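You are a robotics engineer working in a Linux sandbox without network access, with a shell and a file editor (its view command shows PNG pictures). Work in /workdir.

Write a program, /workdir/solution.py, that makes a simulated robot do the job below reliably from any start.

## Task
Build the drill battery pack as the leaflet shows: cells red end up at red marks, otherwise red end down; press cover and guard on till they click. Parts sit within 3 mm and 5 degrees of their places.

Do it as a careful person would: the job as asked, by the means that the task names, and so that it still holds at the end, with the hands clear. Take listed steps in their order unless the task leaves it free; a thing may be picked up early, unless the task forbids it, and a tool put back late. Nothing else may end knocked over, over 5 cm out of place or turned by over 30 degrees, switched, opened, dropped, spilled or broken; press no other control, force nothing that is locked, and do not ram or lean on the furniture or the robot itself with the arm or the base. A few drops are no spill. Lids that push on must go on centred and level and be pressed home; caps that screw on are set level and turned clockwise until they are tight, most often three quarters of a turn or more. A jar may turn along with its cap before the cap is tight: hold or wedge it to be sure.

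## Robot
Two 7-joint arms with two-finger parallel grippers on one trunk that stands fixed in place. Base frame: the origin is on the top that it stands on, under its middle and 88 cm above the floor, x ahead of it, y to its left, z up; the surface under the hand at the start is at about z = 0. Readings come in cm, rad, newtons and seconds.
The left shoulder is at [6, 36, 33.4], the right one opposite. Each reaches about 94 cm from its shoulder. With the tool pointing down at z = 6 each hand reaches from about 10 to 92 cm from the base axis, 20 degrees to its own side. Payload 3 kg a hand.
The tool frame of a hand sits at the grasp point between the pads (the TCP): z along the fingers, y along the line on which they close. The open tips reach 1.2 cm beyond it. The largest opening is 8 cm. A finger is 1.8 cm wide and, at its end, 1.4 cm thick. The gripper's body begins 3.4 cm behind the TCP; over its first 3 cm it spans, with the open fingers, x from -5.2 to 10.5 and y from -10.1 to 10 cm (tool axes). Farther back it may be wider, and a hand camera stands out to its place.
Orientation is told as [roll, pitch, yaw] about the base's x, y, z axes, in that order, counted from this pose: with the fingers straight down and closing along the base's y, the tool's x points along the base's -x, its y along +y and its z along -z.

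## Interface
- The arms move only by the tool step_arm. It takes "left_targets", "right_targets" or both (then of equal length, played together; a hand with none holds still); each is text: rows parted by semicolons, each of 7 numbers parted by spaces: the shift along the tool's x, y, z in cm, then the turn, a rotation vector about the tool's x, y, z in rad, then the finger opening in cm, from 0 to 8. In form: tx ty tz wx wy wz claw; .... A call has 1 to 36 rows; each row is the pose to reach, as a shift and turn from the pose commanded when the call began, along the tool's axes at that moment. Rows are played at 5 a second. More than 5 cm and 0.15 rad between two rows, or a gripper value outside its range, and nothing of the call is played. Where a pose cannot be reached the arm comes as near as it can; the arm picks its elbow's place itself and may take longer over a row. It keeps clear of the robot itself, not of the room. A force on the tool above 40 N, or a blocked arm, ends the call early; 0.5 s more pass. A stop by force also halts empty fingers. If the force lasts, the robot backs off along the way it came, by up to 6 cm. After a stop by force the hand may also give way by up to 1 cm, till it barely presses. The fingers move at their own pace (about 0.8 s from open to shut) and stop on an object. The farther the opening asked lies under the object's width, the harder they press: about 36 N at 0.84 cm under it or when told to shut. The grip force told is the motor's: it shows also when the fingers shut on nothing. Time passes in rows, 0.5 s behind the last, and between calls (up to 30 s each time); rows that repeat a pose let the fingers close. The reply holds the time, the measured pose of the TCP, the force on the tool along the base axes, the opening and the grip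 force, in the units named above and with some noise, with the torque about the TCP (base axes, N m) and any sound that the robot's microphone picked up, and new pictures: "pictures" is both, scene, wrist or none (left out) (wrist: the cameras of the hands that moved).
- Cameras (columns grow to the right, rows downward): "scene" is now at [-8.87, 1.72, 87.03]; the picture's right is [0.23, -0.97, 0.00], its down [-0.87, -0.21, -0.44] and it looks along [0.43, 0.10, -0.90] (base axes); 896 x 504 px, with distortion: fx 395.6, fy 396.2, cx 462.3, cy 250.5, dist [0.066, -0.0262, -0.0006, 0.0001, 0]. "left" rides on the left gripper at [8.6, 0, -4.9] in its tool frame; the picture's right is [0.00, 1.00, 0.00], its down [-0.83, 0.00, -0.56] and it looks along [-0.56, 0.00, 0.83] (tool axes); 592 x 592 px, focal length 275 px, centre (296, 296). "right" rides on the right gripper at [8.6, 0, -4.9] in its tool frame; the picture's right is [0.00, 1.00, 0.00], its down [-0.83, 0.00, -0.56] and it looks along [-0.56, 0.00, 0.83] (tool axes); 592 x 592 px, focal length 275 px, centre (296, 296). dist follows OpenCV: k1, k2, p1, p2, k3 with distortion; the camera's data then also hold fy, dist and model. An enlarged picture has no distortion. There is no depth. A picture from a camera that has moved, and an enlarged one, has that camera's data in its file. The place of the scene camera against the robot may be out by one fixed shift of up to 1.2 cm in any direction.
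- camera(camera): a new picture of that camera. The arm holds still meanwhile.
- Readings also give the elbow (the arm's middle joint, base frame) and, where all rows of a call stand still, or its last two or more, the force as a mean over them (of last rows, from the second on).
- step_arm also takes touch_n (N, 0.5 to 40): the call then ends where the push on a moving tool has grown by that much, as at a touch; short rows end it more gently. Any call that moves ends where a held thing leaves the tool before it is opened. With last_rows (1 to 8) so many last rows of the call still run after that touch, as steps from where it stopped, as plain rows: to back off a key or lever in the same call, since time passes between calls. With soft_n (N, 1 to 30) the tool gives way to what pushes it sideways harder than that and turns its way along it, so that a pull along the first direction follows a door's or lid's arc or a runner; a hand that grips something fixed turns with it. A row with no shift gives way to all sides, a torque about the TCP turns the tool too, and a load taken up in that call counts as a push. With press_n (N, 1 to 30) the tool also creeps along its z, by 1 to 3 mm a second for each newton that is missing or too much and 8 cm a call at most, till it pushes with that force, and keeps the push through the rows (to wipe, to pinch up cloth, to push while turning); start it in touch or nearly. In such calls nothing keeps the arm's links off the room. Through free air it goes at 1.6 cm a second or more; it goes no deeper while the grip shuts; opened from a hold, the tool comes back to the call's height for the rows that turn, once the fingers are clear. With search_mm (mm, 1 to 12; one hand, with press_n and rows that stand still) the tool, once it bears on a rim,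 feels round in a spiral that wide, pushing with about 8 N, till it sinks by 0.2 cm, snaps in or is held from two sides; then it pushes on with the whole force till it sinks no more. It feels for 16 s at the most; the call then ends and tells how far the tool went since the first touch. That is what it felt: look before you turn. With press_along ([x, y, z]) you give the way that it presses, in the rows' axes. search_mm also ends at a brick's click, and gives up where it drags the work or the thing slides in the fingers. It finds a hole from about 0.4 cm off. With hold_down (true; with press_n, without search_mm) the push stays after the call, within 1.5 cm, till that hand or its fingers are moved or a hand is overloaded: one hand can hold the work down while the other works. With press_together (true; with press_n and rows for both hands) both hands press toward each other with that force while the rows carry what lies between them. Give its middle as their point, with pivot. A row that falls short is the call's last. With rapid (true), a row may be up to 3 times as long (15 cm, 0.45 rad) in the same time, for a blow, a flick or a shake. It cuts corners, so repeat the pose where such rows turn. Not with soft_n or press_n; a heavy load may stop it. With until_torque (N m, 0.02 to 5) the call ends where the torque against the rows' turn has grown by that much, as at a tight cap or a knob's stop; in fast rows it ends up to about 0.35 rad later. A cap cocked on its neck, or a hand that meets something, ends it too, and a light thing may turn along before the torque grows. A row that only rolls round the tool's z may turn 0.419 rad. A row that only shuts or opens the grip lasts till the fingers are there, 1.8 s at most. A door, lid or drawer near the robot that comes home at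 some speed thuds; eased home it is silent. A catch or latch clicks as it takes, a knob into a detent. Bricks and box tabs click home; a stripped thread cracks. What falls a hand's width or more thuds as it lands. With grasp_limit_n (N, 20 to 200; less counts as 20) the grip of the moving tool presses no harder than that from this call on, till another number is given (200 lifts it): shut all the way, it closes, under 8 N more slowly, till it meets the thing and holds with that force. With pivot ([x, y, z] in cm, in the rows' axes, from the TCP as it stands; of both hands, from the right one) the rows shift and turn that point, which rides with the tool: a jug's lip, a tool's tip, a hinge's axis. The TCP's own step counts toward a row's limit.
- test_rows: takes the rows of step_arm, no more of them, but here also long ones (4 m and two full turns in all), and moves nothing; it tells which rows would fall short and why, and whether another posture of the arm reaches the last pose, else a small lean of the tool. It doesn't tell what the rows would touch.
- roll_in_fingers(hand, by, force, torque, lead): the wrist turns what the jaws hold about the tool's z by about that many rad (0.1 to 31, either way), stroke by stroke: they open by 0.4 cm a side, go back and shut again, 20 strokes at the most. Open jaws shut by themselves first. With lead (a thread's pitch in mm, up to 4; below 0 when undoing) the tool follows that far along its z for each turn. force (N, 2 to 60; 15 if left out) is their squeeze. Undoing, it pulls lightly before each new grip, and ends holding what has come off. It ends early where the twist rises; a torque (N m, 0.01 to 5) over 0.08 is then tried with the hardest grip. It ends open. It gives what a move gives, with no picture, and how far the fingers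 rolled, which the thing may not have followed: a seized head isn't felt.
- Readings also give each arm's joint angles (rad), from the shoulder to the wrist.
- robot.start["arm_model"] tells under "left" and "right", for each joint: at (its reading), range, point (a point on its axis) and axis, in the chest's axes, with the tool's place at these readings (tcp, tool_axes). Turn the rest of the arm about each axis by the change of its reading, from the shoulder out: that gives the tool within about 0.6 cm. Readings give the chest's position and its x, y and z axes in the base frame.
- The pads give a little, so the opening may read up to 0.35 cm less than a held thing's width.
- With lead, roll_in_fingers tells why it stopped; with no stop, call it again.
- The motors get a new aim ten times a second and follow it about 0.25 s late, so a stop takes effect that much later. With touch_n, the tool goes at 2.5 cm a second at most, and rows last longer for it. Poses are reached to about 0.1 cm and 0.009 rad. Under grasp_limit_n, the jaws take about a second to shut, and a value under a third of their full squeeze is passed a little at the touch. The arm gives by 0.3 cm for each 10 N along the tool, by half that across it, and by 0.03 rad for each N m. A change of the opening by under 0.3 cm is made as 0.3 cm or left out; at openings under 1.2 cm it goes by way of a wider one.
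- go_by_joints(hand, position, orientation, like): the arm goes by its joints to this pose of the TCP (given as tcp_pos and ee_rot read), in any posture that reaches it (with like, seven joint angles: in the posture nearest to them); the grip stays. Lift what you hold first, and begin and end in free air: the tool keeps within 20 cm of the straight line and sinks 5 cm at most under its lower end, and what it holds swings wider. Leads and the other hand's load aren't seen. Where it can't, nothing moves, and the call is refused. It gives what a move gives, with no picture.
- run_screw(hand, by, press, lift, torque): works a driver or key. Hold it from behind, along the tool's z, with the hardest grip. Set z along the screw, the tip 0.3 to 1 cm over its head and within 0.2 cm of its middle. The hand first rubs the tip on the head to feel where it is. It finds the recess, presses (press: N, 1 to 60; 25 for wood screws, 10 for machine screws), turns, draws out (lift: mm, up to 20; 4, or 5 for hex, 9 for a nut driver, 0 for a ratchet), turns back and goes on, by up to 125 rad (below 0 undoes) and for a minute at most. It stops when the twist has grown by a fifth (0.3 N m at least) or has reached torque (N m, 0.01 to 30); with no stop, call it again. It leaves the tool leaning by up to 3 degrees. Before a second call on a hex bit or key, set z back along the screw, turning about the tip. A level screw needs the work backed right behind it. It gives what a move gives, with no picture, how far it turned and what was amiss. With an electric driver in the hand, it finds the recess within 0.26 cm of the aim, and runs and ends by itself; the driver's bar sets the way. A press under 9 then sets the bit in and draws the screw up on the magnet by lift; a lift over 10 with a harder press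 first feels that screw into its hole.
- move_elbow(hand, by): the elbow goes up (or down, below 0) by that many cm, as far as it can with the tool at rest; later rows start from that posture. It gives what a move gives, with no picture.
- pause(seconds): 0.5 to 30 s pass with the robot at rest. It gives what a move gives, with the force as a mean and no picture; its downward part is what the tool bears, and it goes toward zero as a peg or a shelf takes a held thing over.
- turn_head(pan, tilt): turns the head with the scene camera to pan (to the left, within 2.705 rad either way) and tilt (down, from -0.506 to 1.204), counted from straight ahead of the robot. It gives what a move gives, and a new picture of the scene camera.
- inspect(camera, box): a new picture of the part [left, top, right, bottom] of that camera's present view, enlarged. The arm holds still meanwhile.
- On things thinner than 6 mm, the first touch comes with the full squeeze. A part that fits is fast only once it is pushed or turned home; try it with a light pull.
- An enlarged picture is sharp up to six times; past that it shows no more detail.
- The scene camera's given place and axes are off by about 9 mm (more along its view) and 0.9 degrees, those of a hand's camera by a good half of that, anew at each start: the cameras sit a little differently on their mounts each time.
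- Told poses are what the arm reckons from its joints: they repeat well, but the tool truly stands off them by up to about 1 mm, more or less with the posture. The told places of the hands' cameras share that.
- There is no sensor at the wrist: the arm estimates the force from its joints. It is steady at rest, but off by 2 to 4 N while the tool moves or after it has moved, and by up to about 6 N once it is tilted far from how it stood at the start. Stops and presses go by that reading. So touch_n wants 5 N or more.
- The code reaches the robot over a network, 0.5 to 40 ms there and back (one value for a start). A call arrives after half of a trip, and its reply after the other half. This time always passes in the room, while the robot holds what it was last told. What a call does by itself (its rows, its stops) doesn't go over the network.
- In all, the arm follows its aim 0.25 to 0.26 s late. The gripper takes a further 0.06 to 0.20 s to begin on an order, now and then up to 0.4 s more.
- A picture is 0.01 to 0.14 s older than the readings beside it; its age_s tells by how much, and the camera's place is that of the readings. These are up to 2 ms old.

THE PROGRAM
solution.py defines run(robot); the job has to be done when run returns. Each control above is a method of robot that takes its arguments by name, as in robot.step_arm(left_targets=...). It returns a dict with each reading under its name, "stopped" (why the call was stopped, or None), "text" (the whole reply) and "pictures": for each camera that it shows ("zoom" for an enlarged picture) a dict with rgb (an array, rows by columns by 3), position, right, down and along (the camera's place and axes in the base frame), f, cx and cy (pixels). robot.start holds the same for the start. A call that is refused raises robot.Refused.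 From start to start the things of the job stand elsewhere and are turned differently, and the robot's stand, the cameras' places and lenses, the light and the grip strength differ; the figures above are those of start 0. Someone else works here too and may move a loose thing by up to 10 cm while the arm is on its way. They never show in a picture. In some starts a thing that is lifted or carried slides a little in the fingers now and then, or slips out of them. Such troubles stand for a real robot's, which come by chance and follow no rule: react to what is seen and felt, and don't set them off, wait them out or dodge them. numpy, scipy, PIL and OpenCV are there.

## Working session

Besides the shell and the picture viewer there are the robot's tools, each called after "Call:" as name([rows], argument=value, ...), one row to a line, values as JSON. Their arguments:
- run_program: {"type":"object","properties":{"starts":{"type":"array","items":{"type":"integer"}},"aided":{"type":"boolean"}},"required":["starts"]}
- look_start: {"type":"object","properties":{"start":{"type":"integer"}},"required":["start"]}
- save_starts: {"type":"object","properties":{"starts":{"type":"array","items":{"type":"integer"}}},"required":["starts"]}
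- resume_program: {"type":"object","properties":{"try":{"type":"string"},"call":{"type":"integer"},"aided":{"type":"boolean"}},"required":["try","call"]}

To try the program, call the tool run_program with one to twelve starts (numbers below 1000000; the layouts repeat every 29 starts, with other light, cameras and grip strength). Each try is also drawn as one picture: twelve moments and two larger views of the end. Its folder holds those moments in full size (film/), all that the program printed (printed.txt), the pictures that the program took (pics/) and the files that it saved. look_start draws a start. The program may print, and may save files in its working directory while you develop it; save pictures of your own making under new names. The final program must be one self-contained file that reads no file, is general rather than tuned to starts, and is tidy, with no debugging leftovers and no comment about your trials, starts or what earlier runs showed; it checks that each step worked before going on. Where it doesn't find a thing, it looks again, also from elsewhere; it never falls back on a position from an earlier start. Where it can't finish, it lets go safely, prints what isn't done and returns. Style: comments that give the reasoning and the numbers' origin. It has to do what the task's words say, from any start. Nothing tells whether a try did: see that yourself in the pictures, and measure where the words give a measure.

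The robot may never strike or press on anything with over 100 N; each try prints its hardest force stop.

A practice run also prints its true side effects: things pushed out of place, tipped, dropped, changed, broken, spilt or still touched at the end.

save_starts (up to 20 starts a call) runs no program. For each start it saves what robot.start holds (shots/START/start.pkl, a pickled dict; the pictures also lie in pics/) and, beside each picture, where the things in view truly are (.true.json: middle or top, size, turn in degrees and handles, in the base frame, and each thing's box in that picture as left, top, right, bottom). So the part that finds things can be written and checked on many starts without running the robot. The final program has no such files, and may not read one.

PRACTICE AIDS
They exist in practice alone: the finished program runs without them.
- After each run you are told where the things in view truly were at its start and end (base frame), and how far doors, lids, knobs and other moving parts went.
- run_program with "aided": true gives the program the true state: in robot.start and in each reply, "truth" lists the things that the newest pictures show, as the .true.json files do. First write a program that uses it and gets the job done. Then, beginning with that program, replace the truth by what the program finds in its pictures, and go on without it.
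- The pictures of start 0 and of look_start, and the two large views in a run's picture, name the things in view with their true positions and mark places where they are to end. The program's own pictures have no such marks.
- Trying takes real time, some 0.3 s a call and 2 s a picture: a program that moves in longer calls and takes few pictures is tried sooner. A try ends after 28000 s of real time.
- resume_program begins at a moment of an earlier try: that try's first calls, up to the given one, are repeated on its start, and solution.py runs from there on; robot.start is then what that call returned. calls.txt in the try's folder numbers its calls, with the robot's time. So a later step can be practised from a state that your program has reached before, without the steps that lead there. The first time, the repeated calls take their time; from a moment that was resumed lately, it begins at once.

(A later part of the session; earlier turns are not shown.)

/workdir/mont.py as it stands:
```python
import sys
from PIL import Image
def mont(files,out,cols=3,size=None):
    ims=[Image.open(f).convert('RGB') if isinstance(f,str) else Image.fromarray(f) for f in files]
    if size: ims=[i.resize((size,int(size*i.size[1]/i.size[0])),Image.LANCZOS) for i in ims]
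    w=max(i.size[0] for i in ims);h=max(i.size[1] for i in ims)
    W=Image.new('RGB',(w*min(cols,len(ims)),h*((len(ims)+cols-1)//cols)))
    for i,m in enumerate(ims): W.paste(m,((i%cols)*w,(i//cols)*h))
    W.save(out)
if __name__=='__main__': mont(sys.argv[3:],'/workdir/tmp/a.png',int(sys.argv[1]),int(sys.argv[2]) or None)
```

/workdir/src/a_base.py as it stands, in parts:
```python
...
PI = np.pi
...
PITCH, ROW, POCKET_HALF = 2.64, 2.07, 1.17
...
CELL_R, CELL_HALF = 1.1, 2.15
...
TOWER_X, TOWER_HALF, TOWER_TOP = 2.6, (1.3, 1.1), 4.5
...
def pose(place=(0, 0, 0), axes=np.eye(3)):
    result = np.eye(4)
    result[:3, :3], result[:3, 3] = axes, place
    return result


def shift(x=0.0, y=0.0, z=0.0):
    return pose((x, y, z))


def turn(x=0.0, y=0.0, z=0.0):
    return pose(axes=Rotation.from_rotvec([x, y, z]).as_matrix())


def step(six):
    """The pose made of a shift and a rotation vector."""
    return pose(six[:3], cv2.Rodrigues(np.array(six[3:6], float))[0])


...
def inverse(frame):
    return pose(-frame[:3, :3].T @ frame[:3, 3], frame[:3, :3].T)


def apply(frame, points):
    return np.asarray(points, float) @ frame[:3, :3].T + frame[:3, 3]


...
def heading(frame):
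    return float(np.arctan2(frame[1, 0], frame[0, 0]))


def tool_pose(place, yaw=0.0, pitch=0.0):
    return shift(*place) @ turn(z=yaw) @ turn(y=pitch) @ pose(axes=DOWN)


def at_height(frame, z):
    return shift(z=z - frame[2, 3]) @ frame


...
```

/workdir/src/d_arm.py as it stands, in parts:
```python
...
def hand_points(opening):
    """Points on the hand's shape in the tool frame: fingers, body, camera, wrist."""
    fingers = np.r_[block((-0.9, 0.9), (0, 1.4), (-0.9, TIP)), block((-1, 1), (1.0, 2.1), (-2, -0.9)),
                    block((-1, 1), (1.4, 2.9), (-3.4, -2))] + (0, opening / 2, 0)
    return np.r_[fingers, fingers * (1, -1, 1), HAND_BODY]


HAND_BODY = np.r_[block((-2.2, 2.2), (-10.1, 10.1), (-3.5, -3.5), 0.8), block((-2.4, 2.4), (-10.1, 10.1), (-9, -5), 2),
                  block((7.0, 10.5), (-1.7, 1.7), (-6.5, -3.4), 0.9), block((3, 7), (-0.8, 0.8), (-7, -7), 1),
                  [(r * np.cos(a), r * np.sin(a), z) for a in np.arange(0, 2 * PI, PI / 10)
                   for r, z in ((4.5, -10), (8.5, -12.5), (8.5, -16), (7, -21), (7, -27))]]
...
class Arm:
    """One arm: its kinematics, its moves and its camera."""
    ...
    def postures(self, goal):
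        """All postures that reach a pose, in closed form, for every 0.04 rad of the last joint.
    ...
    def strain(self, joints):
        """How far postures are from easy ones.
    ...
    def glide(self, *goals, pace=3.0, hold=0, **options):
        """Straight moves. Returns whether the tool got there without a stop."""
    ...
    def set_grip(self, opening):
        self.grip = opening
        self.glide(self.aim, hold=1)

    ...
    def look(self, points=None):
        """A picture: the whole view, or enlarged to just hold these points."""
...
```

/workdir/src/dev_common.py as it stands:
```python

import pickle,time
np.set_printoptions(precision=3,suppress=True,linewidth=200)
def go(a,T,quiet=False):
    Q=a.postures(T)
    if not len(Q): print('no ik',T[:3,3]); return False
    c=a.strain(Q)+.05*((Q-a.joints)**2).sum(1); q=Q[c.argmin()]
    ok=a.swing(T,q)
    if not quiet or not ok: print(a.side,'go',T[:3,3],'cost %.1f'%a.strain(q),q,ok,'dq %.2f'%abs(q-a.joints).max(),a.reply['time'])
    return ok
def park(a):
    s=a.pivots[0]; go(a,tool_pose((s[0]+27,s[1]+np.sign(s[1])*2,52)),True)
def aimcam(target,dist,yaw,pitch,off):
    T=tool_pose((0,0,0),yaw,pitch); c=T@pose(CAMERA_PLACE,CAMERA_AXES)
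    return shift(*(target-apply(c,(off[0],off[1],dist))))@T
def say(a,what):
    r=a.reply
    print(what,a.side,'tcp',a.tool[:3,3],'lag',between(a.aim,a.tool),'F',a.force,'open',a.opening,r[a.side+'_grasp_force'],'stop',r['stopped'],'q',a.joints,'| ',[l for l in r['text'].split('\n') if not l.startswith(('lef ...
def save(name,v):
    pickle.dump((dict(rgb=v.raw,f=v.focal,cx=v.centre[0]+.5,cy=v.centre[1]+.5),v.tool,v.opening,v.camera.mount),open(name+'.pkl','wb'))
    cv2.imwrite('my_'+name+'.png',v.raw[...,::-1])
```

```bash
cd /workdir && cut -c1-190 runs/011_start2/printed.txt; python3 mont.py 3 592 runs/011_start2/my_{hover1,in1,in1b,ho_r,ho_l,in2b}.png
```

```text
right go [36.  2. 30.] cost 0.1 [ 0.552 -0.04   0.269  2.173  0.243  1.225  0.712] True dq 0.09 3.4
case 0.96875 [27.828 12.975  3.283] -1.5695802507322822 [-0.493 -1.099 -0.191 -0.008  0.004  0.003]
right go [32.3 24.  17. ] cost 0.0 [ 1.17   0.506 -0.014  1.791  0.009  0.844  1.152] True dq 0.01 16.3
at cell right tcp [32.27 23.96  4.69] lag [ 0.03  -0.04   0.01   0.     0.003 -0.003] F [ 0.7 -0.1  0.5] open 3.59 0.0 stop None q [ 1.168  0.733 -0.012  1.773  0.019  0.637  1.141] |  ["rig
grip right tcp [32.28 23.96  4.7 ] lag [ 0.02  -0.04   0.     0.     0.003 -0.003] F [ 0.6 -0.2  0.9] open 2.15 38.8 stop None q [ 1.168  0.733 -0.012  1.773  0.019  0.637  1.141] |  ["right
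lifted right tcp [32.28 24.01 16.93] lag [ 0.02   0.01   0.07   0.001  0.003 -0.003] F [ 0.4 -0.2  0.3] open 2.15 39.2 stop None q [ 1.164  0.508 -0.009  1.789  0.01   0.848  1.147] |  ["rig
right go [29.892 18.258 17.   ] cost 0.0 [ 1.132  0.344  0.024  2.054 -0.012  0.744 -0.408] True dq 0.04 26.0
above right tcp [29.91 18.22  9.61] lag [ 0.038 -0.018 -0.01   0.002  0.002 -0.002] F [ 2.2  1.9 -0.1] open 2.15 39.3 stop None q [ 1.091  0.489  0.065  2.058 -0.058  0.599 -0.38 ] |  ["righ
near right tcp [29.93 18.25  7.42] lag [ 0.008 -0.038 -0.02   0.002  0.002 -0.002] F [ 0.3  1.2 -1.3] open 2.15 38.0 stop None q [ 1.091  0.536  0.063  2.049 -0.065  0.56  -0.375] |  ["right
down right tcp [29.93 18.26  5.09] lag [0. 0. 0. 0. 0. 0.] F [0.8 0.2 0.9] open 2.15 38.7 stop stopped in row 8 (right hand): the force on the tool changed by as much as was asked; the comma
rest right tcp [29.93 18.25  5.09] lag [0.01 0.   0.   0.   0.   0.  ] F [0.9 0.1 0.6] open 2.15 39.6 stop None q [ 1.091  0.588  0.061  2.037 -0.073  0.52  -0.368] |  ["right joints allow a
open right tcp [29.93 18.25  5.08] lag [0.01 0.   0.01 0.   0.   0.  ] F [0.7 0.1 0.7] open 2.85 0.1 stop None q [ 1.091  0.59   0.061  2.037 -0.073  0.52  -0.368] |  ["right joints allow a 
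left go [42.6 37.9 22. ] cost 0.2 [-0.042 -0.375 -0.011  2.787 -0.006  0.729 -0.048] True dq 0.01 38.9
at cell left tcp [42.57 37.89  4.69] lag [ 0.03  -0.01   0.01   0.    -0.002  0.002] F [-0.4 -0.7 -0.5] open 3.59 0.0 stop None q [-0.052  0.218  0.     2.801 -0.002  0.122 -0.052] |  ["left
grip left tcp [42.57 37.9   4.69] lag [ 0.03   0.     0.01   0.    -0.002  0.002] F [-0.1 -0.2 -0.6] open 2.13 39.0 stop None q [-0.052  0.218  0.     2.801 -0.003  0.122 -0.051] |  ["left j
lifted left tcp [42.46 37.89 21.96] lag [ 0.14  -0.01   0.04  -0.002 -0.     0.002] F [-1.4 -0.4 -0.5] open 2.13 38.8 stop None q [-0.052 -0.379  0.     2.791 -0.002  0.728 -0.052] |  ["left
solution.py:575: UserWarning: Gimbal lock detected. Setting third angle to zero since it is not possible to uniquely determine all angles.
  go(L,G); R.grip=3.6; go(R,K@shift(z=-8)); R.glide(K@shift(z=-4),hold=1); say(R,'pre'); save('ho_r',R.look()); save('ho_l',L.look())
left go [34.  3. 26.] cost 1.4 [ 0.261 -0.127  0.203  2.844  2.006  1.408  0.392] True dq 0.03 49.8
right go [34.  -8.3 26. ] cost 2.3 [ 0.475 -0.18  -0.199  2.903  1.814  1.428  0.392] True dq 0.02 53.0
pre right tcp [33.98 -4.3  26.  ] lag [ 0.    -0.02   0.     0.001  0.    -0.   ] F [ 4.6 -4.1 -0.3] open 3.55 0.0 stop None q [ 0.527 -0.141 -0.108  2.859  1.953  1.388  0.386] |  ["right j
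there right tcp [33.96 -0.34 25.95] lag [-0.05  -0.04  -0.04  -0.002 -0.001  0.   ] F [ 5.4 -3.3 -1.8] open 3.55 0.1 stop None q [ 0.588 -0.091 -0.044  2.801  2.073  1.346  0.375] |  ["right
grip right tcp [34.01 -0.29 25.97] lag [-0.03  0.01  0.01 -0.    0.   -0.  ] F [ 4.6 -3.3 -2.1] open 2.13 38.9 stop None q [ 0.588 -0.089 -0.044  2.798  2.073  1.346  0.375] |  ["right joint
let go left tcp [33.97  2.98 25.99] lag [-0.01   0.03   0.02  -0.004  0.    -0.   ] F [ 0.4 -0.9  0.4] open 3.63 0.1 stop None q [ 0.29  -0.127  0.173  2.843  2.     1.403  0.391] |  ["left 
back left tcp [33.95 11.   26.01] lag [ 0.01   0.05   0.    -0.003 -0.003  0.002] F [ 0.3 -1.3  2.2] open 3.63 0.1 stop None q [ 0.147 -0.199  0.028  2.925  1.73   1.503  0.407] |  ["left jo
right go [29.898 12.978 17.   ] cost 0.0 [ 1.088  0.226  0.029  2.234 -0.011  0.681 -0.448] True dq 0.03 67.7
above right tcp [29.88 12.98  9.58] lag [-0.003  0.018  0.02   0.002  0.     0.003] F [0.6 0.7 0.5] open 2.13 38.9 stop None q [ 1.056  0.386  0.058  2.238 -0.045  0.518 -0.419] |  ["right j
near right tcp [29.88 12.94  7.35] lag [0.037 0.018 0.05  0.002 0.    0.003] F [ 0.9 -1.1  0.5] open 2.13 39.5 stop None q [ 1.091  0.438  0.024  2.232 -0.026  0.471 -0.433] |  ["right joint
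down right tcp [29.94 12.97  5.12] lag [0. 0. 0. 0. 0. 0.] F [1.8 0.1 1. ] open 2.13 39.3 stop stopped in row 8 (right hand): the force on the tool changed by as much as was asked; the comma
rest right tcp [29.92 12.97  5.12] lag [ 0.     0.02  -0.    -0.002  0.     0.   ] F [1.6 0.2 0.8] open 2.13 38.7 stop None q [ 1.087  0.494  0.026  2.22  -0.033  0.429 -0.429] |  ["right jo
open right tcp [29.92 12.97  5.12] lag [ 0.    0.02 -0.    0.    0.    0.  ] F [ 1.7  0.1 -0.1] open 2.93 0.1 stop None q [ 1.087  0.494  0.026  2.22  -0.033  0.429 -0.429] |  ["right joints
right go [41.5  3.5 22. ] cost 0.0 [ 0.904  0.099 -0.066  2.257  0.009  0.785  0.832] True dq 0.08 78.3
```

View /workdir/tmp/a.png

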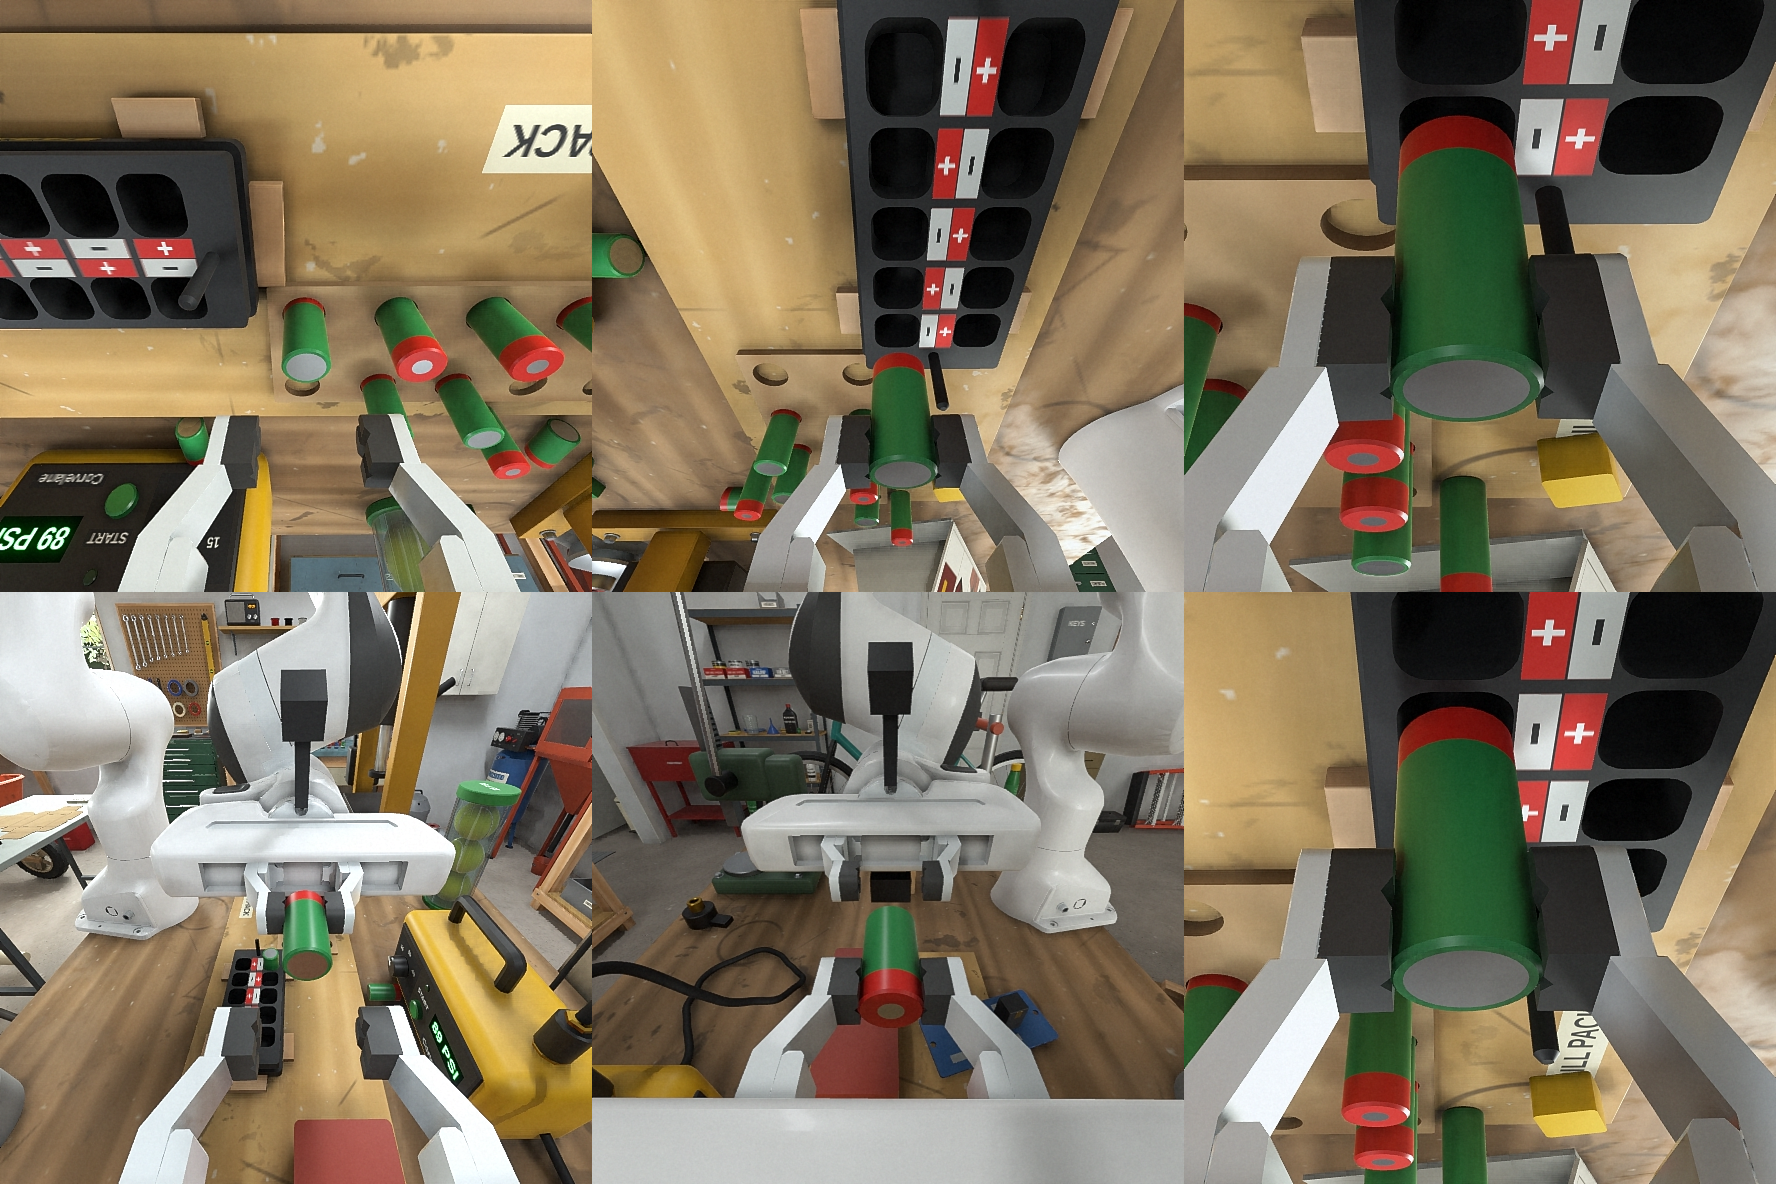

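```bash
cd /workdir
cat > src/dev_x2.py <<'EOF'
from scipy.spatial import cKDTree
def best(a,T):
    Q=a.postures(T)
    return a.strain(Q).min() if len(Q) else 1e3
def handover(G,K,centre,d,name):
    """centre,d in giver tool frame"""
    y=np.array([0,1.,0]); rel=pose(centre+d*(CELL_HALF-.5),np.array([np.cross(y,-d),y,-d]).T)
    tree=cKDTree(hand_points(3.0))
    gaps=[tree.query(apply(rel@turn(z=s),hand_points(3.6)))[0].min() for s in np.arange(4)*PI/2]
    body=[cKDTree(HAND_BODY).query(apply(rel@turn(z=s),HAND_BODY))[0].min() for s in np.arange(4)*PI/2]
    print('gaps',np.array(gaps),np.array(body))
    rels=[rel@turn(z=s*PI/2) for s in (0,2) if body[s]>2.5]
    sg=1 if K.side=='right' else -1
    c=[]
    for p,h,s in product((-.7,0,.7),(-.5,0,.5),np.arange(4)*PI/2):
        W=shift(40,2,28)@turn(z=h)@turn(x=-sg*PI/2+p)@turn(z=s)    # frame of taker (z toward giver)
        g=W@inverse(rel); cg=best(G,g)
        if cg>8: continue
        for r in rels: c.append((cg+best(K,g@r)+best(K,g@r@shift(z=-6)),p,h,s,g,g@r))
    c.sort(key=lambda e:e[0]); print([np.round(e[:4],2) for e in c[:4]])
    g,k=c[0][4:]
    go(G,g); K.grip=3.6; go(K,k@shift(z=-7)); K.glide(k@shift(z=-3),hold=1); say(K,'pre'); save(name+'_k',K.look()); save(name+'_g',G.look())
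    K.glide(k,pace=.5,touch_n=8,hold=1); say(K,'there')
    K.set_grip(0); say(K,'grip'); G.set_grip(3.6); say(G,'let go'); K.glide(K.aim@shift(z=-6)); say(K,'back')
def run(robot):
    L,R=Arm(robot,'left'),Arm(robot,'right')
    case=shift(27.828,12.975,3.3)@turn(z=-1.5696)
    R.camera.mount=R.camera.mount@step([-0.493,-1.099,-0.191,-0.008,0.004,0.003])
    R.grip=0
    T=tool_pose((42,3.5,6.3),0); go(R,at_height(T,22)); R.glide(T,pace=1,touch_n=8); say(R,'down')
    R.glide(shift(5)@T,pace=.3,touch_n=5); say(R,'probe'); R.glide(T,at_height(T,22))
    def insert(col,row,depth,name):
        P=apply(case,(col*PITCH,row*ROW,0))
        T=tool_pose((P[0],P[1],3.3+4.3-depth+2.5),heading(case)+PI)
        go(R,at_height(T,17),True); R.glide(at_height(T,3.3+4.3-depth+.3),hold=1); save(name,R.look())
        R.glide(at_height(T,3.5),pace=.4,touch_n=8); say(R,'down')
        R.set_grip(2.9); R.glide(at_height(R.aim,17))
    # tilted pick of a far cell by the right arm
    R.grip=3.6; T=tool_pose((28.9,45.4,4.7),-PI/2,-.5)
    go(R,at_height(T,20)); R.glide(at_height(T,9),hold=1); save('hover1',R.look())
    R.glide(T,touch_n=8,hold=1); say(R,'at cell'); R.set_grip(0); say(R,'grip'); save('grip1',R.look())
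    R.glide(at_height(T,20)); say(R,'lifted'); save('lift1',R.look())
    d=T[:3,:3].T@(0,0,-1.); print('d',d)
    handover(R,L,d*1.65,d,'h1'); park(R)
    d=np.array([0,0,1.]); handover(L,R,d*1.65,d,'h2'); park(L)
    insert(2,-1,.5,'in1'); park(R)
    # lying cell under the dial
    L.grip=3.6; T=tool_pose((44.3,14.9,1.45),0,-.17)
    go(L,at_height(T,22)); L.glide(at_height(T@shift(z=-6),7.5),hold=1); save('hover2',L.look())
    L.glide(T,touch_n=8,pace=.6,hold=1); say(L,'at cell'); L.set_grip(0); say(L,'grip'); save('grip2',L.look())
    L.glide(shift(-1,0,.7)@T,shift(-3.5,0,1.5)@T,shift(-3.5,0,20)@T); say(L,'lifted'); save('lift2',L.look())
    d=T[:3,:3].T@(1,0,0); handover(L,R,apply(inverse(T),(46,14.9,1.1)),d,'h3'); park(L)
    insert(-2,-1,.5,'in2')
    def mount(name,part,grip,final,width,start):
        T=part@grip; R.grip=width+1.6
        go(R,at_height(T,22)); R.glide(shift(z=5)@T,hold=1); save(name+'_hover',R.look())
        R.glide(T,touch_n=8,hold=1); R.set_grip(0); say(R,name+' grip'); R.glide(at_height(T,20))
        T=final@grip; go(R,at_height(T,22)); R.glide(shift(z=start)@T,hold=1); save(name+'_over',R.look())
        R.glide(shift(z=-1.5)@T,pace=.3,touch_n=8); say(R,name+' touch'); print('  bottom',(R.tool@inverse(grip))[:3,3]); save(name+'_touch',R.look())
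        if name!='plate':
            for f in (15,25,35):
                R.glide(R.aim,hold=8,press_n=f); say(R,name+' press'); print('  bottom',(R.tool@inverse(grip))[:3,3],[l for l in R.reply['text'].split('\n') if 'click' in l or 'sound' in l],list(R.reply)); R.aim=R.tool
                if 'click' in R.reply['text']: break
        R.set_grip(width+1.2); R.glide(at_height(R.aim,17),hold=1); save(name+'_after',R.look())
    base=at_height(case,0)
    mount('plate',shift(22.2,-9.1,.9)@turn(z=np.radians(-164)),tool_pose((TOWER_X,0,3.6),PI),shift(z=5.6)@base,2.2,1.6)
    mount('cover',shift(37.4,-9.2,.9)@turn(z=-PI/2),tool_pose((TOWER_X,0,6.5),PI),shift(z=2.2)@base,3.0,8.3)
    mount('guard',shift(23.9,41.4,.9)@turn(z=np.radians(-72)),tool_pose((0,0,1.45),0),shift(z=8.8)@base@shift(TOWER_X),3.0,1.8)
EOF
cat src/a_base.py src/b_view.py src/d_arm.py src/dev_common.py src/dev_x2.py > solution.py; python3 -c "
exec(open('src/a_base.py').read()); print(tool_pose((28.9,45.4,4.7),-PI/2,-.5).round(2), tool_pose((0,0,0),0,-.17).round(2))"
```

```text
[[-0.    1.    0.   28.9 ]
 [ 0.88  0.   -0.48 45.4 ]
 [-0.48  0.   -0.88  4.7 ]
 [ 0.    0.    0.    1.  ]] [[-0.99  0.    0.17  0.  ]
 [ 0.    1.    0.    0.  ]
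 [-0.17  0.   -0.99  0.  ]
 [ 0.    0.    0.    1.  ]]
```

```bash
cd /workdir && python3 - <<'EOF'
s=open('src/dev_x2.py').read()
s=s.replace("-PI/2,-.5)","-PI/2,.5)")
s=s.replace("go(R,at_height(T,22)); R.glide(shift(z=5)@T,hold=1)","go(R,at_height(T,22 if name!='guard' else 12)); R.glide(shift(z=5)@T,hold=1)")
s=s.replace("say(R,name+' grip'); R.glide(at_height(T,20))","say(R,name+' grip'); R.glide(at_height(T,20 if name!='guard' else 12))")
s=s.replace("turn(z=np.radians(-72)),tool_pose((0,0,1.45),0),shift(z=8.8)@base@shift(TOWER_X),3.0,1.8)","turn(z=np.radians(108)),tool_pose((0,0,1.45),PI/2),shift(z=8.8)@base@shift(TOWER_X),3.4,1.8)")
open('src/dev_x2.py','w').write(s)
EOF
cat src/a_base.py src/b_view.py src/d_arm.py src/dev_common.py src/dev_x2.py > solution.py
```

```text
(no output)
```

Call:
resume_program(try="runs/011_start2", call=53)

```text
start 2: the program crashed; ended at 226 s after 91 calls; force stops 1, the hardest at 40 N; side effects: wj bp cover is still touched; picture: runs/012_start2/film.png
truly, at the start (base frame, cm): pack cell middle [28.9, 45.4, 3.1], turned -98.0 degrees; pack cell middle [32.3, 39.6, 3.1], turned 90.0 degrees; pack cell middle [32.3, 34.4, 3.1], turned -90.0 degrees; pack cell middle [32.3, 29.2, 3.1], turned -90.0 degrees; pack cell middle [32.3, 24.0, 3.1], turned 90.0 degrees; pack cell middle [47.0, 45.9, 1.1], turned 90.0 degrees; pack cell middle [42.6, 37.9, 3.1], turned -40.0 degrees; pack cell middle [38.5, 34.4, 3.1], turned 90.0 degrees; pack cell middle [38.5, 29.2, 3.1], turned 90.0 degrees; pack cell middle [46.0, 14.9, 1.1], turned 89.0 degrees; link plate middle [22.2, -9.1, 3.2], turned -164.0 degrees; pack cover middle [37.4, -9.2, 4.5], turned -90.0 degrees; contact guard middle [23.9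, 41.4, 1.7], turned 108.0 degrees; tire inflator plug middle [69.7, 15.0, 20.0], turned -90.0 degrees; tire inflator air chuck middle [54.0, 2.0, 14.3], turned -90.0 degrees; ball pressurizer cap middle [65.0, 37.0, 22.8], turned 90.0 degrees
truly, at the end (base frame, cm): pack cell middle [28.1, 42.4, 3.1], turned -106.0 degrees; pack cell middle [32.3, 39.6, 3.1], turned 90.0 degrees; pack cell middle [32.3, 34.4, 3.1], turned -90.0 degrees; pack cell middle [32.3, 29.2, 3.1], turned -90.0 degrees; pack cell middle [47.0, 45.9, 1.1], turned 90.0 degrees; pack cell middle [30.0, 13.1, 3.4], turned 129.0 degrees; pack cell middle [38.5, 34.4, 3.1], turned 90.0 degrees; pack cell middle [38.5, 29.2, 3.1], turned 90.0 degrees; pack cell middle [46.0, 14.9, 1.1], turned 89.0 degrees; link plate middle [27.2, 12.9, 7.3], turned -90.0 degrees; pack cover middle [27.8, 13.1, 8.2], turned -90.0 degrees; contact guard middle [23.9, 41.4, 1.7], turned 108.0 degrees; battery case middle [27.8, 13.1, 3.7], turned -90.0 degrees; battery job board middle [31.8, 13.0, 0.8], turned -90.0 degrees; tire inflator pressure dial middle [47.7, 14.1, 6.0], turned to 1.8 degrees (shut 0.0, open 120.0); tire inflator start button middle [48.5, 8.6, 4.8], slid to -0.0 (shut 0.0, open 0.4)
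truly, parts that move: tire inflator start button slides from 0 (shut) to 4 (open) mm: -0 at the start, -0 to -0 on the way, -0 at the end; tire inflator pressure dial turns from 0 (shut) to 120 (open) degrees: 0 at the start, 0 to 1.8 on the way, 1.8 at the end; arbor press lever turns from 0 (shut) to 110 (open) degrees: -0 at the start, -0 to -0 on the way, -0 at the end; arbor press ram slides from 0 (shut) to 60 (open) mm: -0 at the start, -0 to -0 on the way, -0 at the end
eft_torque', 'left_opening', 'left_grasp_force', 'left_joint angles', 'left_elbow', 'right_tcp_pos', 'right_ee_rot', 'right_contact_force', 'right_mean force', 'right_torque', 'right_opening', 'right_grasp_force', 'right_joint angles', 'right_elbow', "right joints allow a turn about the tool's z of", 'chest position', 'chest axes', 'hardest press of base, trunk or arm so far', 'stops so far', 'pictures']
cover press right tcp [27.87 10.58 11.05] lag [-0.12  -0.031  0.06  -0.001 -0.001 -0.002] F [-3.4 -3.8 23. ] open 2.98 38.9 stop None q [ 1.025  0.288  0.101  2.349 -0.045  0.506 -0.417] |  ["right joints allow a turn about the tool's z of: [3.142, -3.84]", 'hardest press of base, trunk or arm so far: 33 N', 'stops so far: 5, the hardest at 40 N']
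  bottom [27.819 13.206  4.561] [] ['stopped', 'text', 'time', 'left_tcp_pos', 'left_ee_rot', 'left_contact_force', 'left_mean force', 'left_torque', 'left_opening', 'left_grasp_force', 'left_joint angles', 'left_elbow', 'right_tcp_pos', 'right_ee_rot', 'right_contact_force', 'right_mean force', 'right_torque', 'right_opening', 'right_grasp_force', 'right_joint angles', 'right_elbow', "right joints allow a turn about the tool's z of", 'chest position', 'chest axes', 'hardest press of base, trunk or arm so far', 'stops so far', 'pictures']
Traceback (most recent call last):
  File "solution.py", line 606, in run
    mount('cover',shift(37.4,-9.2,.9)@turn(z=-PI/2),tool_pose((TOWER_X,0,6.5),PI),shift(z=2.2)@base,3.0,8.3)
    ~~~~~^^^^^^^^^^^^^^^^^^^^^^^^^^^^^^^^^^^^^^^^^^^^^^^^^^^^^^^^^^^^^^^^^^^^^^^^^^^^^^^^^^^^^^^^^^^^^^^^^^^
  File "solution.py", line 601, in mount
    R.glide(R.aim,hold=8,press_n=f); say(R,name+' press'); print('  bottom',(R.tool@inverse(grip))[:3,3],[l for l in R.reply['text'].split('\n') if 'click' in l or 'sound' in l],list(R.reply)); R.aim=R.tool
    ~~~~~~~^^^^^^^^^^^^^^^^^^^^^^^^
  File "solution.py", line 479, in glide
    self.note(self.robot.step_arm(**self.text(part), **options))
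              ~~~~~~~~~~~~~~~~~~~^^^^^^^^^^^^^^^^^^^^^^^^^^^^^^
Refused: 35 is not a number from 1 to 30
```

```bash
cd /workdir; d=$(ls -d runs/* | tail -1); echo $d; sed -e 's/ q \[[^]]*\]//' -e 's/\["[a-z]* joints allow[^"]*",\? \?//' $d/printed.txt | cut -c1-210
```

```text
runs/012_start2
right go [42.   3.5 22. ] cost 0.0 [ 0.828  0.108  0.003  2.246 -0.001  0.788  0.832] True dq 0.02 79.3
down right tcp [41.99  3.49  6.3 ] lag [ 0.01  -0.01   0.    -0.003  0.002  0.002] F [0.8 0.4 0.9] open 0.0 27.8 stop None |  ]
probe right tcp [43.33  3.5   6.3 ] lag [0. 0. 0. 0. 0. 0.] F [-0.3  0.3 -0.1] open 0.0 27.5 stop stopped in row 6 (right hand): the force on the tool changed by as much as was asked; the commanded pose now lie
right go [28.9 45.4 20. ] cost 0.2 [ 1.028  0.943  0.379  1.192 -0.226  0.576 -3.368] True dq 0.06 96.2
at cell right tcp [28.91 45.39  4.71] lag [-0.004  0.01  -0.014 -0.003  0.001  0.   ] F [ 1.3 -0.9 -0.8] open 3.6 0.1 stop None |  ]
grip right tcp [28.91 45.39  4.71] lag [-0.004  0.01  -0.014 -0.003  0.001  0.   ] F [ 1.  -1.1 -0.8] open 0.0 30.4 stop None |  ]
lifted right tcp [28.92 45.3  19.95] lag [-0.112  0.02  -0.004 -0.002 -0.001  0.   ] F [ 2.6 -0.6 -0.9] open 0.0 30.4 stop None |  ]
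d [-0.479  0.     0.878]
gaps [0.643 1.644 0.643 1.644] [8.929 8.821 8.929 8.821]
[array([ 0.82, -0.7 , -0.5 ,  1.57]), array([ 1.01,  0.7 , -0.5 ,  0.  ]), array([ 1.15, -0.7 , -0.5 ,  1.57]), array([ 1.17,  0.7 , -0.5 ,  4.71])]
right go [38.79  -0.215 30.126] cost 0.0 [ 0.811 -0.284  0.011  2.588  0.198  0.486 -0.408] True dq 0.04 109.4
left go [42.567  6.698 23.49 ] cost 0.4 [0.048 0.737 0.16  2.154 1.446 2.224 0.352] False dq 1.61 78.3
pre left tcp [40.93  6.04 27.95] lag [0. 0. 0. 0. 0. 0.] F [ 2.1 -0.9 -0.5] open 3.63 0.1 stop stopped in row 20 (left hand): the arm was blocked (hand on something outside); the commanded pose is now the measu
there left tcp [40.96  5.42 28.27] lag [0. 0. 0. 0. 0. 0.] F [ 1.1 -1.2 -0.5] open 3.63 0.0 stop stopped in row 4 (left hand): the arm was blocked (hand on something outside); the commanded pose is now the meas
grip left tcp [40.96  5.41 28.27] lag [-0.005 -0.005  0.007  0.     0.     0.   ] F [ 1.  -1.3 -0.5] open 0.0 28.0 stop None |  'the left wrist leant on something, up to 5 N', 'hardest press of base, trunk or a
let go right tcp [38.81 -0.27 30.12] lag [ 0.038 -0.044 -0.008 -0.005  0.001 -0.002] F [ 1.6  1.  -1. ] open 3.6 0.1 stop None |  'hardest press of base, trunk or arm so far: 33 N', 'stops so far: 2']
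back left tcp [41.47  6.11 27.72] lag [0. 0. 0. 0. 0. 0.] F [ 0.7 -1.4  0.4] open 0.0 28.3 stop stopped in row 2 (left hand): the arm was blocked; the commanded pose is now the measured one |  'the left wrist l
gaps [0.915 1.407 0.915 1.407] [10.3 10.2 10.1 10.2]
[array([ 1.18, -0.7 ,  0.  ,  4.71]), array([ 1.19, -0.7 ,  0.  ,  1.57]), array([ 1.36, -0.7 ,  0.5 ,  1.57]), array([ 1.36, -0.7 ,  0.5 ,  4.71])]
left go [40.     4.524 25.874] cost 0.6 [ 0.188  0.523  0.097  2.528  1.899  2.197 -3.048] False dq 3.06 123.8
right go [40.    -3.354 32.51 ] cost 0.3 [ 0.495 -0.358  0.12   2.613  1.273  0.754 -1.888] True dq 0.01 127.0
pre right tcp [39.92 -0.29 29.89] lag [ 0.03   0.08   0.031  0.001 -0.    -0.003] F [ 3.6 -1.7  0.4] open 3.6 0.1 stop None |  'hardest press of base, trunk or arm so far: 33 N', 'stops so far: 4']
there right tcp [40.01  2.04 27.95] lag [ 0.012 -0.01   0.063  0.003 -0.    -0.001] F [ 2.5 -2.6 -0.6] open 3.6 0.1 stop None |  'hardest press of base, trunk or arm so far: 33 N', 'stops so far: 4']
grip right tcp [40.01  2.04 27.95] lag [ 0.012 -0.01   0.063  0.003 -0.    -0.001] F [ 2.8 -2.7 -0.9] open 0.0 30.2 stop None |  'hardest press of base, trunk or arm so far: 33 N', 'stops so far: 4']
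let go left tcp [41.46  5.83 28.04] lag [ 0.026 -0.029 -0.015  0.     0.     0.   ] F [ 0.8 -0.8 -0.4] open 3.6 0.1 stop None |  'hardest press of base, trunk or arm so far: 33 N', 'stops so far: 4']
back right tcp [39.94 -2.66 31.85] lag [ 0.057  0.06  -0.044  0.003 -0.    -0.001] F [ 3.1  0.6 -0.4] open 0.0 30.1 stop None |  'hardest press of base, trunk or arm so far: 33 N', 'stops so far: 4']
down right tcp [25.76  7.66  4.52] lag [0. 0. 0. 0. 0. 0.] F [ 0.9 -0.9  1.5] open 0.0 29.8 stop stopped in row 9 (right hand): the force on the tool changed by as much as was asked; the commanded pose now lies
left go [44.3 14.9 22. ] cost 0.0 [ 0.453 -0.207  0.064  2.673 -0.14   0.531  0.632] True dq 0.00 151.1
at cell left tcp [43.87 14.89  4.08] lag [0. 0. 0. 0. 0. 0.] F [-3.1 -0.5  0.1] open 3.6 0.1 stop stopped in row 8 (left hand): the force on the tool changed by as much as was asked; the commanded pose now lies
grip left tcp [43.88 14.89  4.1 ] lag [-0.013  0.    -0.018  0.     0.     0.   ] F [-1.6  0.5 -0.3] open 0.0 30.1 stop None |  'hardest press of base, trunk or arm so far: 33 N', 'stops so far: 4']
lifted left tcp [43.91 14.81  4.04] lag [0. 0. 0. 0. 0. 0.] F [-0.6 -0.4  0.8] open 0.0 0.1 stop stopped in row 2 (left hand): the force on the tool passed its limit at 40 N (the readings are from after the sto
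gaps [1.095 1.135 1.095 1.135] [3.641 4.051 5.63  4.051]
[array([0.74, 0.  , 0.5 , 4.71]), array([ 0.81, -0.7 ,  0.5 ,  1.57]), array([ 0.93, -0.7 ,  0.  ,  0.  ]), array([0.94, 0.7 , 0.5 , 4.71])]
left go [38.394  4.94  28.35 ] cost 0.0 [ 0.779 -0.308 -0.027  2.585  0.069  0.704 -0.368] True dq 0.01 161.3
solution.py:561: UserWarning: Gimbal lock detected. Setting third angle to zero since it is not possible to uniquely determine all angles.
  go(G,g); K.grip=3.6; go(K,k@shift(z=-7)); K.glide(k@shift(z=-3),hold=1); say(K,'pre'); save(name+'_k',K.look()); save(name+'_g',G.look())
right go [43.356 -4.143 28.   ] cost 0.3 [ 0.351  0.246 -0.097  2.286  1.384  1.728  0.592] True dq 0.03 163.9
pre right tcp [41.44 -0.64 27.99] lag [-0.01  -0.002 -0.007 -0.    -0.     0.002] F [ 4.8 -3.3 -0.2] open 3.6 0.0 stop None |  'hardest press of base, trunk or arm so far: 33 N', 'stops so far: 5, the hardest a
there right tcp [40.03  1.98 28.07] lag [ 0.07   0.017 -0.032 -0.    -0.     0.002] F [ 3.5 -3.7 -1.1] open 3.6 0.1 stop None |  'hardest press of base, trunk or arm so far: 33 N', 'stops so far: 5, the hardest
grip right tcp [40.03  1.97 28.06] lag [ 0.06   0.012 -0.041  0.002 -0.     0.002] F [ 3.5 -3.6 -1.2] open 0.0 30.5 stop None |  'hardest press of base, trunk or arm so far: 33 N', 'stops so far: 5, the hardest
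let go left tcp [38.42  4.94 28.36] lag [-0.014  0.023 -0.008  0.003 -0.003 -0.001] F [-0.4 -1.5  0.1] open 3.6 0.0 stop None |  'hardest press of base, trunk or arm so far: 33 N', 'stops so far: 5, the hardest
back right tcp [42.87 -3.28 27.98] lag [-0.02  -0.013 -0.01  -0.001  0.    -0.   ] F [ 4.3 -2.1  0.5] open 0.0 30.0 stop None |  'hardest press of base, trunk or arm so far: 33 N', 'stops so far: 5, the hardest
down right tcp [25.76 18.2   4.49] lag [0. 0. 0. 0. 0. 0.] F [ 0.6 -0.7  1.6] open 0.0 30.2 stop stopped in row 9 (right hand): the force on the tool changed by as much as was asked; the commanded pose now lies
right go [19.701 -9.817 22.   ] cost 3.5 [-0.012 -1.414  1.181  2.879  1.156  1.517 -0.048] True dq 0.04 186.0
plate grip right tcp [19.67 -9.77  4.47] lag [ 0.017  0.053  0.03   0.004 -0.002 -0.002] F [0.1 0.5 1.8] open 2.16 39.5 stop None |  'hardest press of base, trunk or arm so far: 33 N', 'stops so far: 5, the har
right go [27.831 10.375 22.   ] cost 0.0 [ 1.259  0.051 -0.128  2.322  0.009  0.769 -0.448] True dq 0.17 196.6
plate touch right tcp [27.86 10.4   9.14] lag [0. 0. 0. 0. 0. 0.] F [ 0.6 -0.2  2. ] open 2.16 38.4 stop stopped in row 9 (right hand): the force on the tool changed by as much as was asked; the commanded pose 
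  bottom [27.854 13.     5.54 ]
right go [ 37.4 -11.8  22. ] cost 0.0 [ 0.613 -0.278  0.045  2.697  0.019  0.723 -0.928] True dq 0.00 205.4
cover grip right tcp [ 37.42 -11.74   7.42] lag [-0.06  -0.02  -0.02   0.     0.    -0.002] F [0.3 0.2 0. ] open 2.98 39.1 stop None |  'hardest press of base, trunk or arm so far: 33 N', 'stops so far: 5, the 
right go [27.831 10.375 22.   ] cost 0.0 [ 1.259  0.051 -0.128  2.322  0.009  0.769 -0.448] True dq 0.22 214.9
cover touch right tcp [27.82 10.41 11.18] lag [0. 0. 0. 0. 0. 0.] F [ 0.1 -0.5  0. ] open 2.98 39.0 stop stopped in row 22 (right hand): the force on the tool changed by as much as was asked; the commanded pose
  bottom [27.799 13.023  4.685]
cover press right tcp [27.84 10.46 11.11] lag [-0.05  -0.02   0.07  -0.002 -0.001 -0.002] F [-2.1 -1.3 13.4] open 2.98 39.2 stop None |  'hardest press of base, trunk or arm so far: 33 N', 'stops so far: 5, the
  bottom [27.8   13.079  4.618] [] ['stopped', 'text', 'time', 'left_tcp_pos', 'left_ee_rot', 'left_contact_force', 'left_mean force', 'left_torque', 'left_opening', 'left_grasp_force', 'left_joint angles', 'le
cover press right tcp [27.87 10.58 11.05] lag [-0.12  -0.031  0.06  -0.001 -0.001 -0.002] F [-3.4 -3.8 23. ] open 2.98 38.9 stop None |  'hardest press of base, trunk or arm so far: 33 N', 'stops so far: 5, the
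  bottom [27.819 13.206  4.561] [] ['stopped', 'text', 'time', 'left_tcp_pos', 'left_ee_rot', 'left_contact_force', 'left_mean force', 'left_torque', 'left_opening', 'left_grasp_force', 'left_joint angles', 'le
Traceback (most recent call last):
  File "solution.py", line 606, in run
    mount('cover',shift(37.4,-9.2,.9)@turn(z=-PI/2),tool_pose((TOWER_X,0,6.5),PI),shift(z=2.2)@base,3.0,8.3)
    ~~~~~^^^^^^^^^^^^^^^^^^^^^^^^^^^^^^^^^^^^^^^^^^^^^^^^^^^^^^^^^^^^^^^^^^^^^^^^^^^^^^^^^^^^^^^^^^^^^^^^^^^
  File "solution.py", line 601, in mount
    R.glide(R.aim,hold=8,press_n=f); say(R,name+' press'); print('  bottom',(R.tool@inverse(grip))[:3,3],[l for l in R.reply['text'].split('\n') if 'click' in l or 'sound' in l],list(R.reply)); R.aim=R.tool
    ~~~~~~~^^^^^^^^^^^^^^^^^^^^^^^^
  File "solution.py", line 479, in glide
    self.note(self.robot.step_arm(**self.text(part), **options))
              ~~~~~~~~~~~~~~~~~~~^^^^^^^^^^^^^^^^^^^^^^^^^^^^^^
Refused: 35 is not a number from 1 to 30
```

```bash
cd /workdir && ls runs/012_start2 runs/012_start2/film; grep -n -i "refus" runs/012_start2/calls.txt | head; python3 mont.py 3 592 runs/012_start2/my_{hover1,grip1,hover2,grip2,h3_k,h1_g}.png
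```

```text
runs/012_start2:
calls.txt
cover_hover.pkl
cover_over.pkl
cover_touch.pkl
film
film.png
grip1.pkl
grip2.pkl
h1_g.pkl
h1_k.pkl
h2_g.pkl
h2_k.pkl
h3_g.pkl
h3_k.pkl
hover1.pkl
hover2.pkl
in1.pkl
in2.pkl
lift1.pkl
lift2.pkl
my_cover_hover.png
my_cover_over.png
my_cover_touch.png
my_grip1.png
my_grip2.png
my_h1_g.png
my_h1_k.png
my_h2_g.png
my_h2_k.png
my_h3_g.png
my_h3_k.png
my_hover1.png
my_hover2.png
my_in1.png
my_in2.png
my_lift1.png
my_lift2.png
my_plate_after.png
my_plate_hover.png
my_plate_over.png
my_plate_touch.png
pics
plate_after.pkl
plate_hover.pkl
plate_over.pkl
plate_touch.pkl
printed.txt
solution.py

runs/012_start2/film:
00_0s.png
01_16s.png
02_27s.png
03_44s.png
04_63s.png
05_86s.png
06_102s.png
07_124s.png
08_149s.png
09_177s.png
10_198s.png
11_226s.png
```

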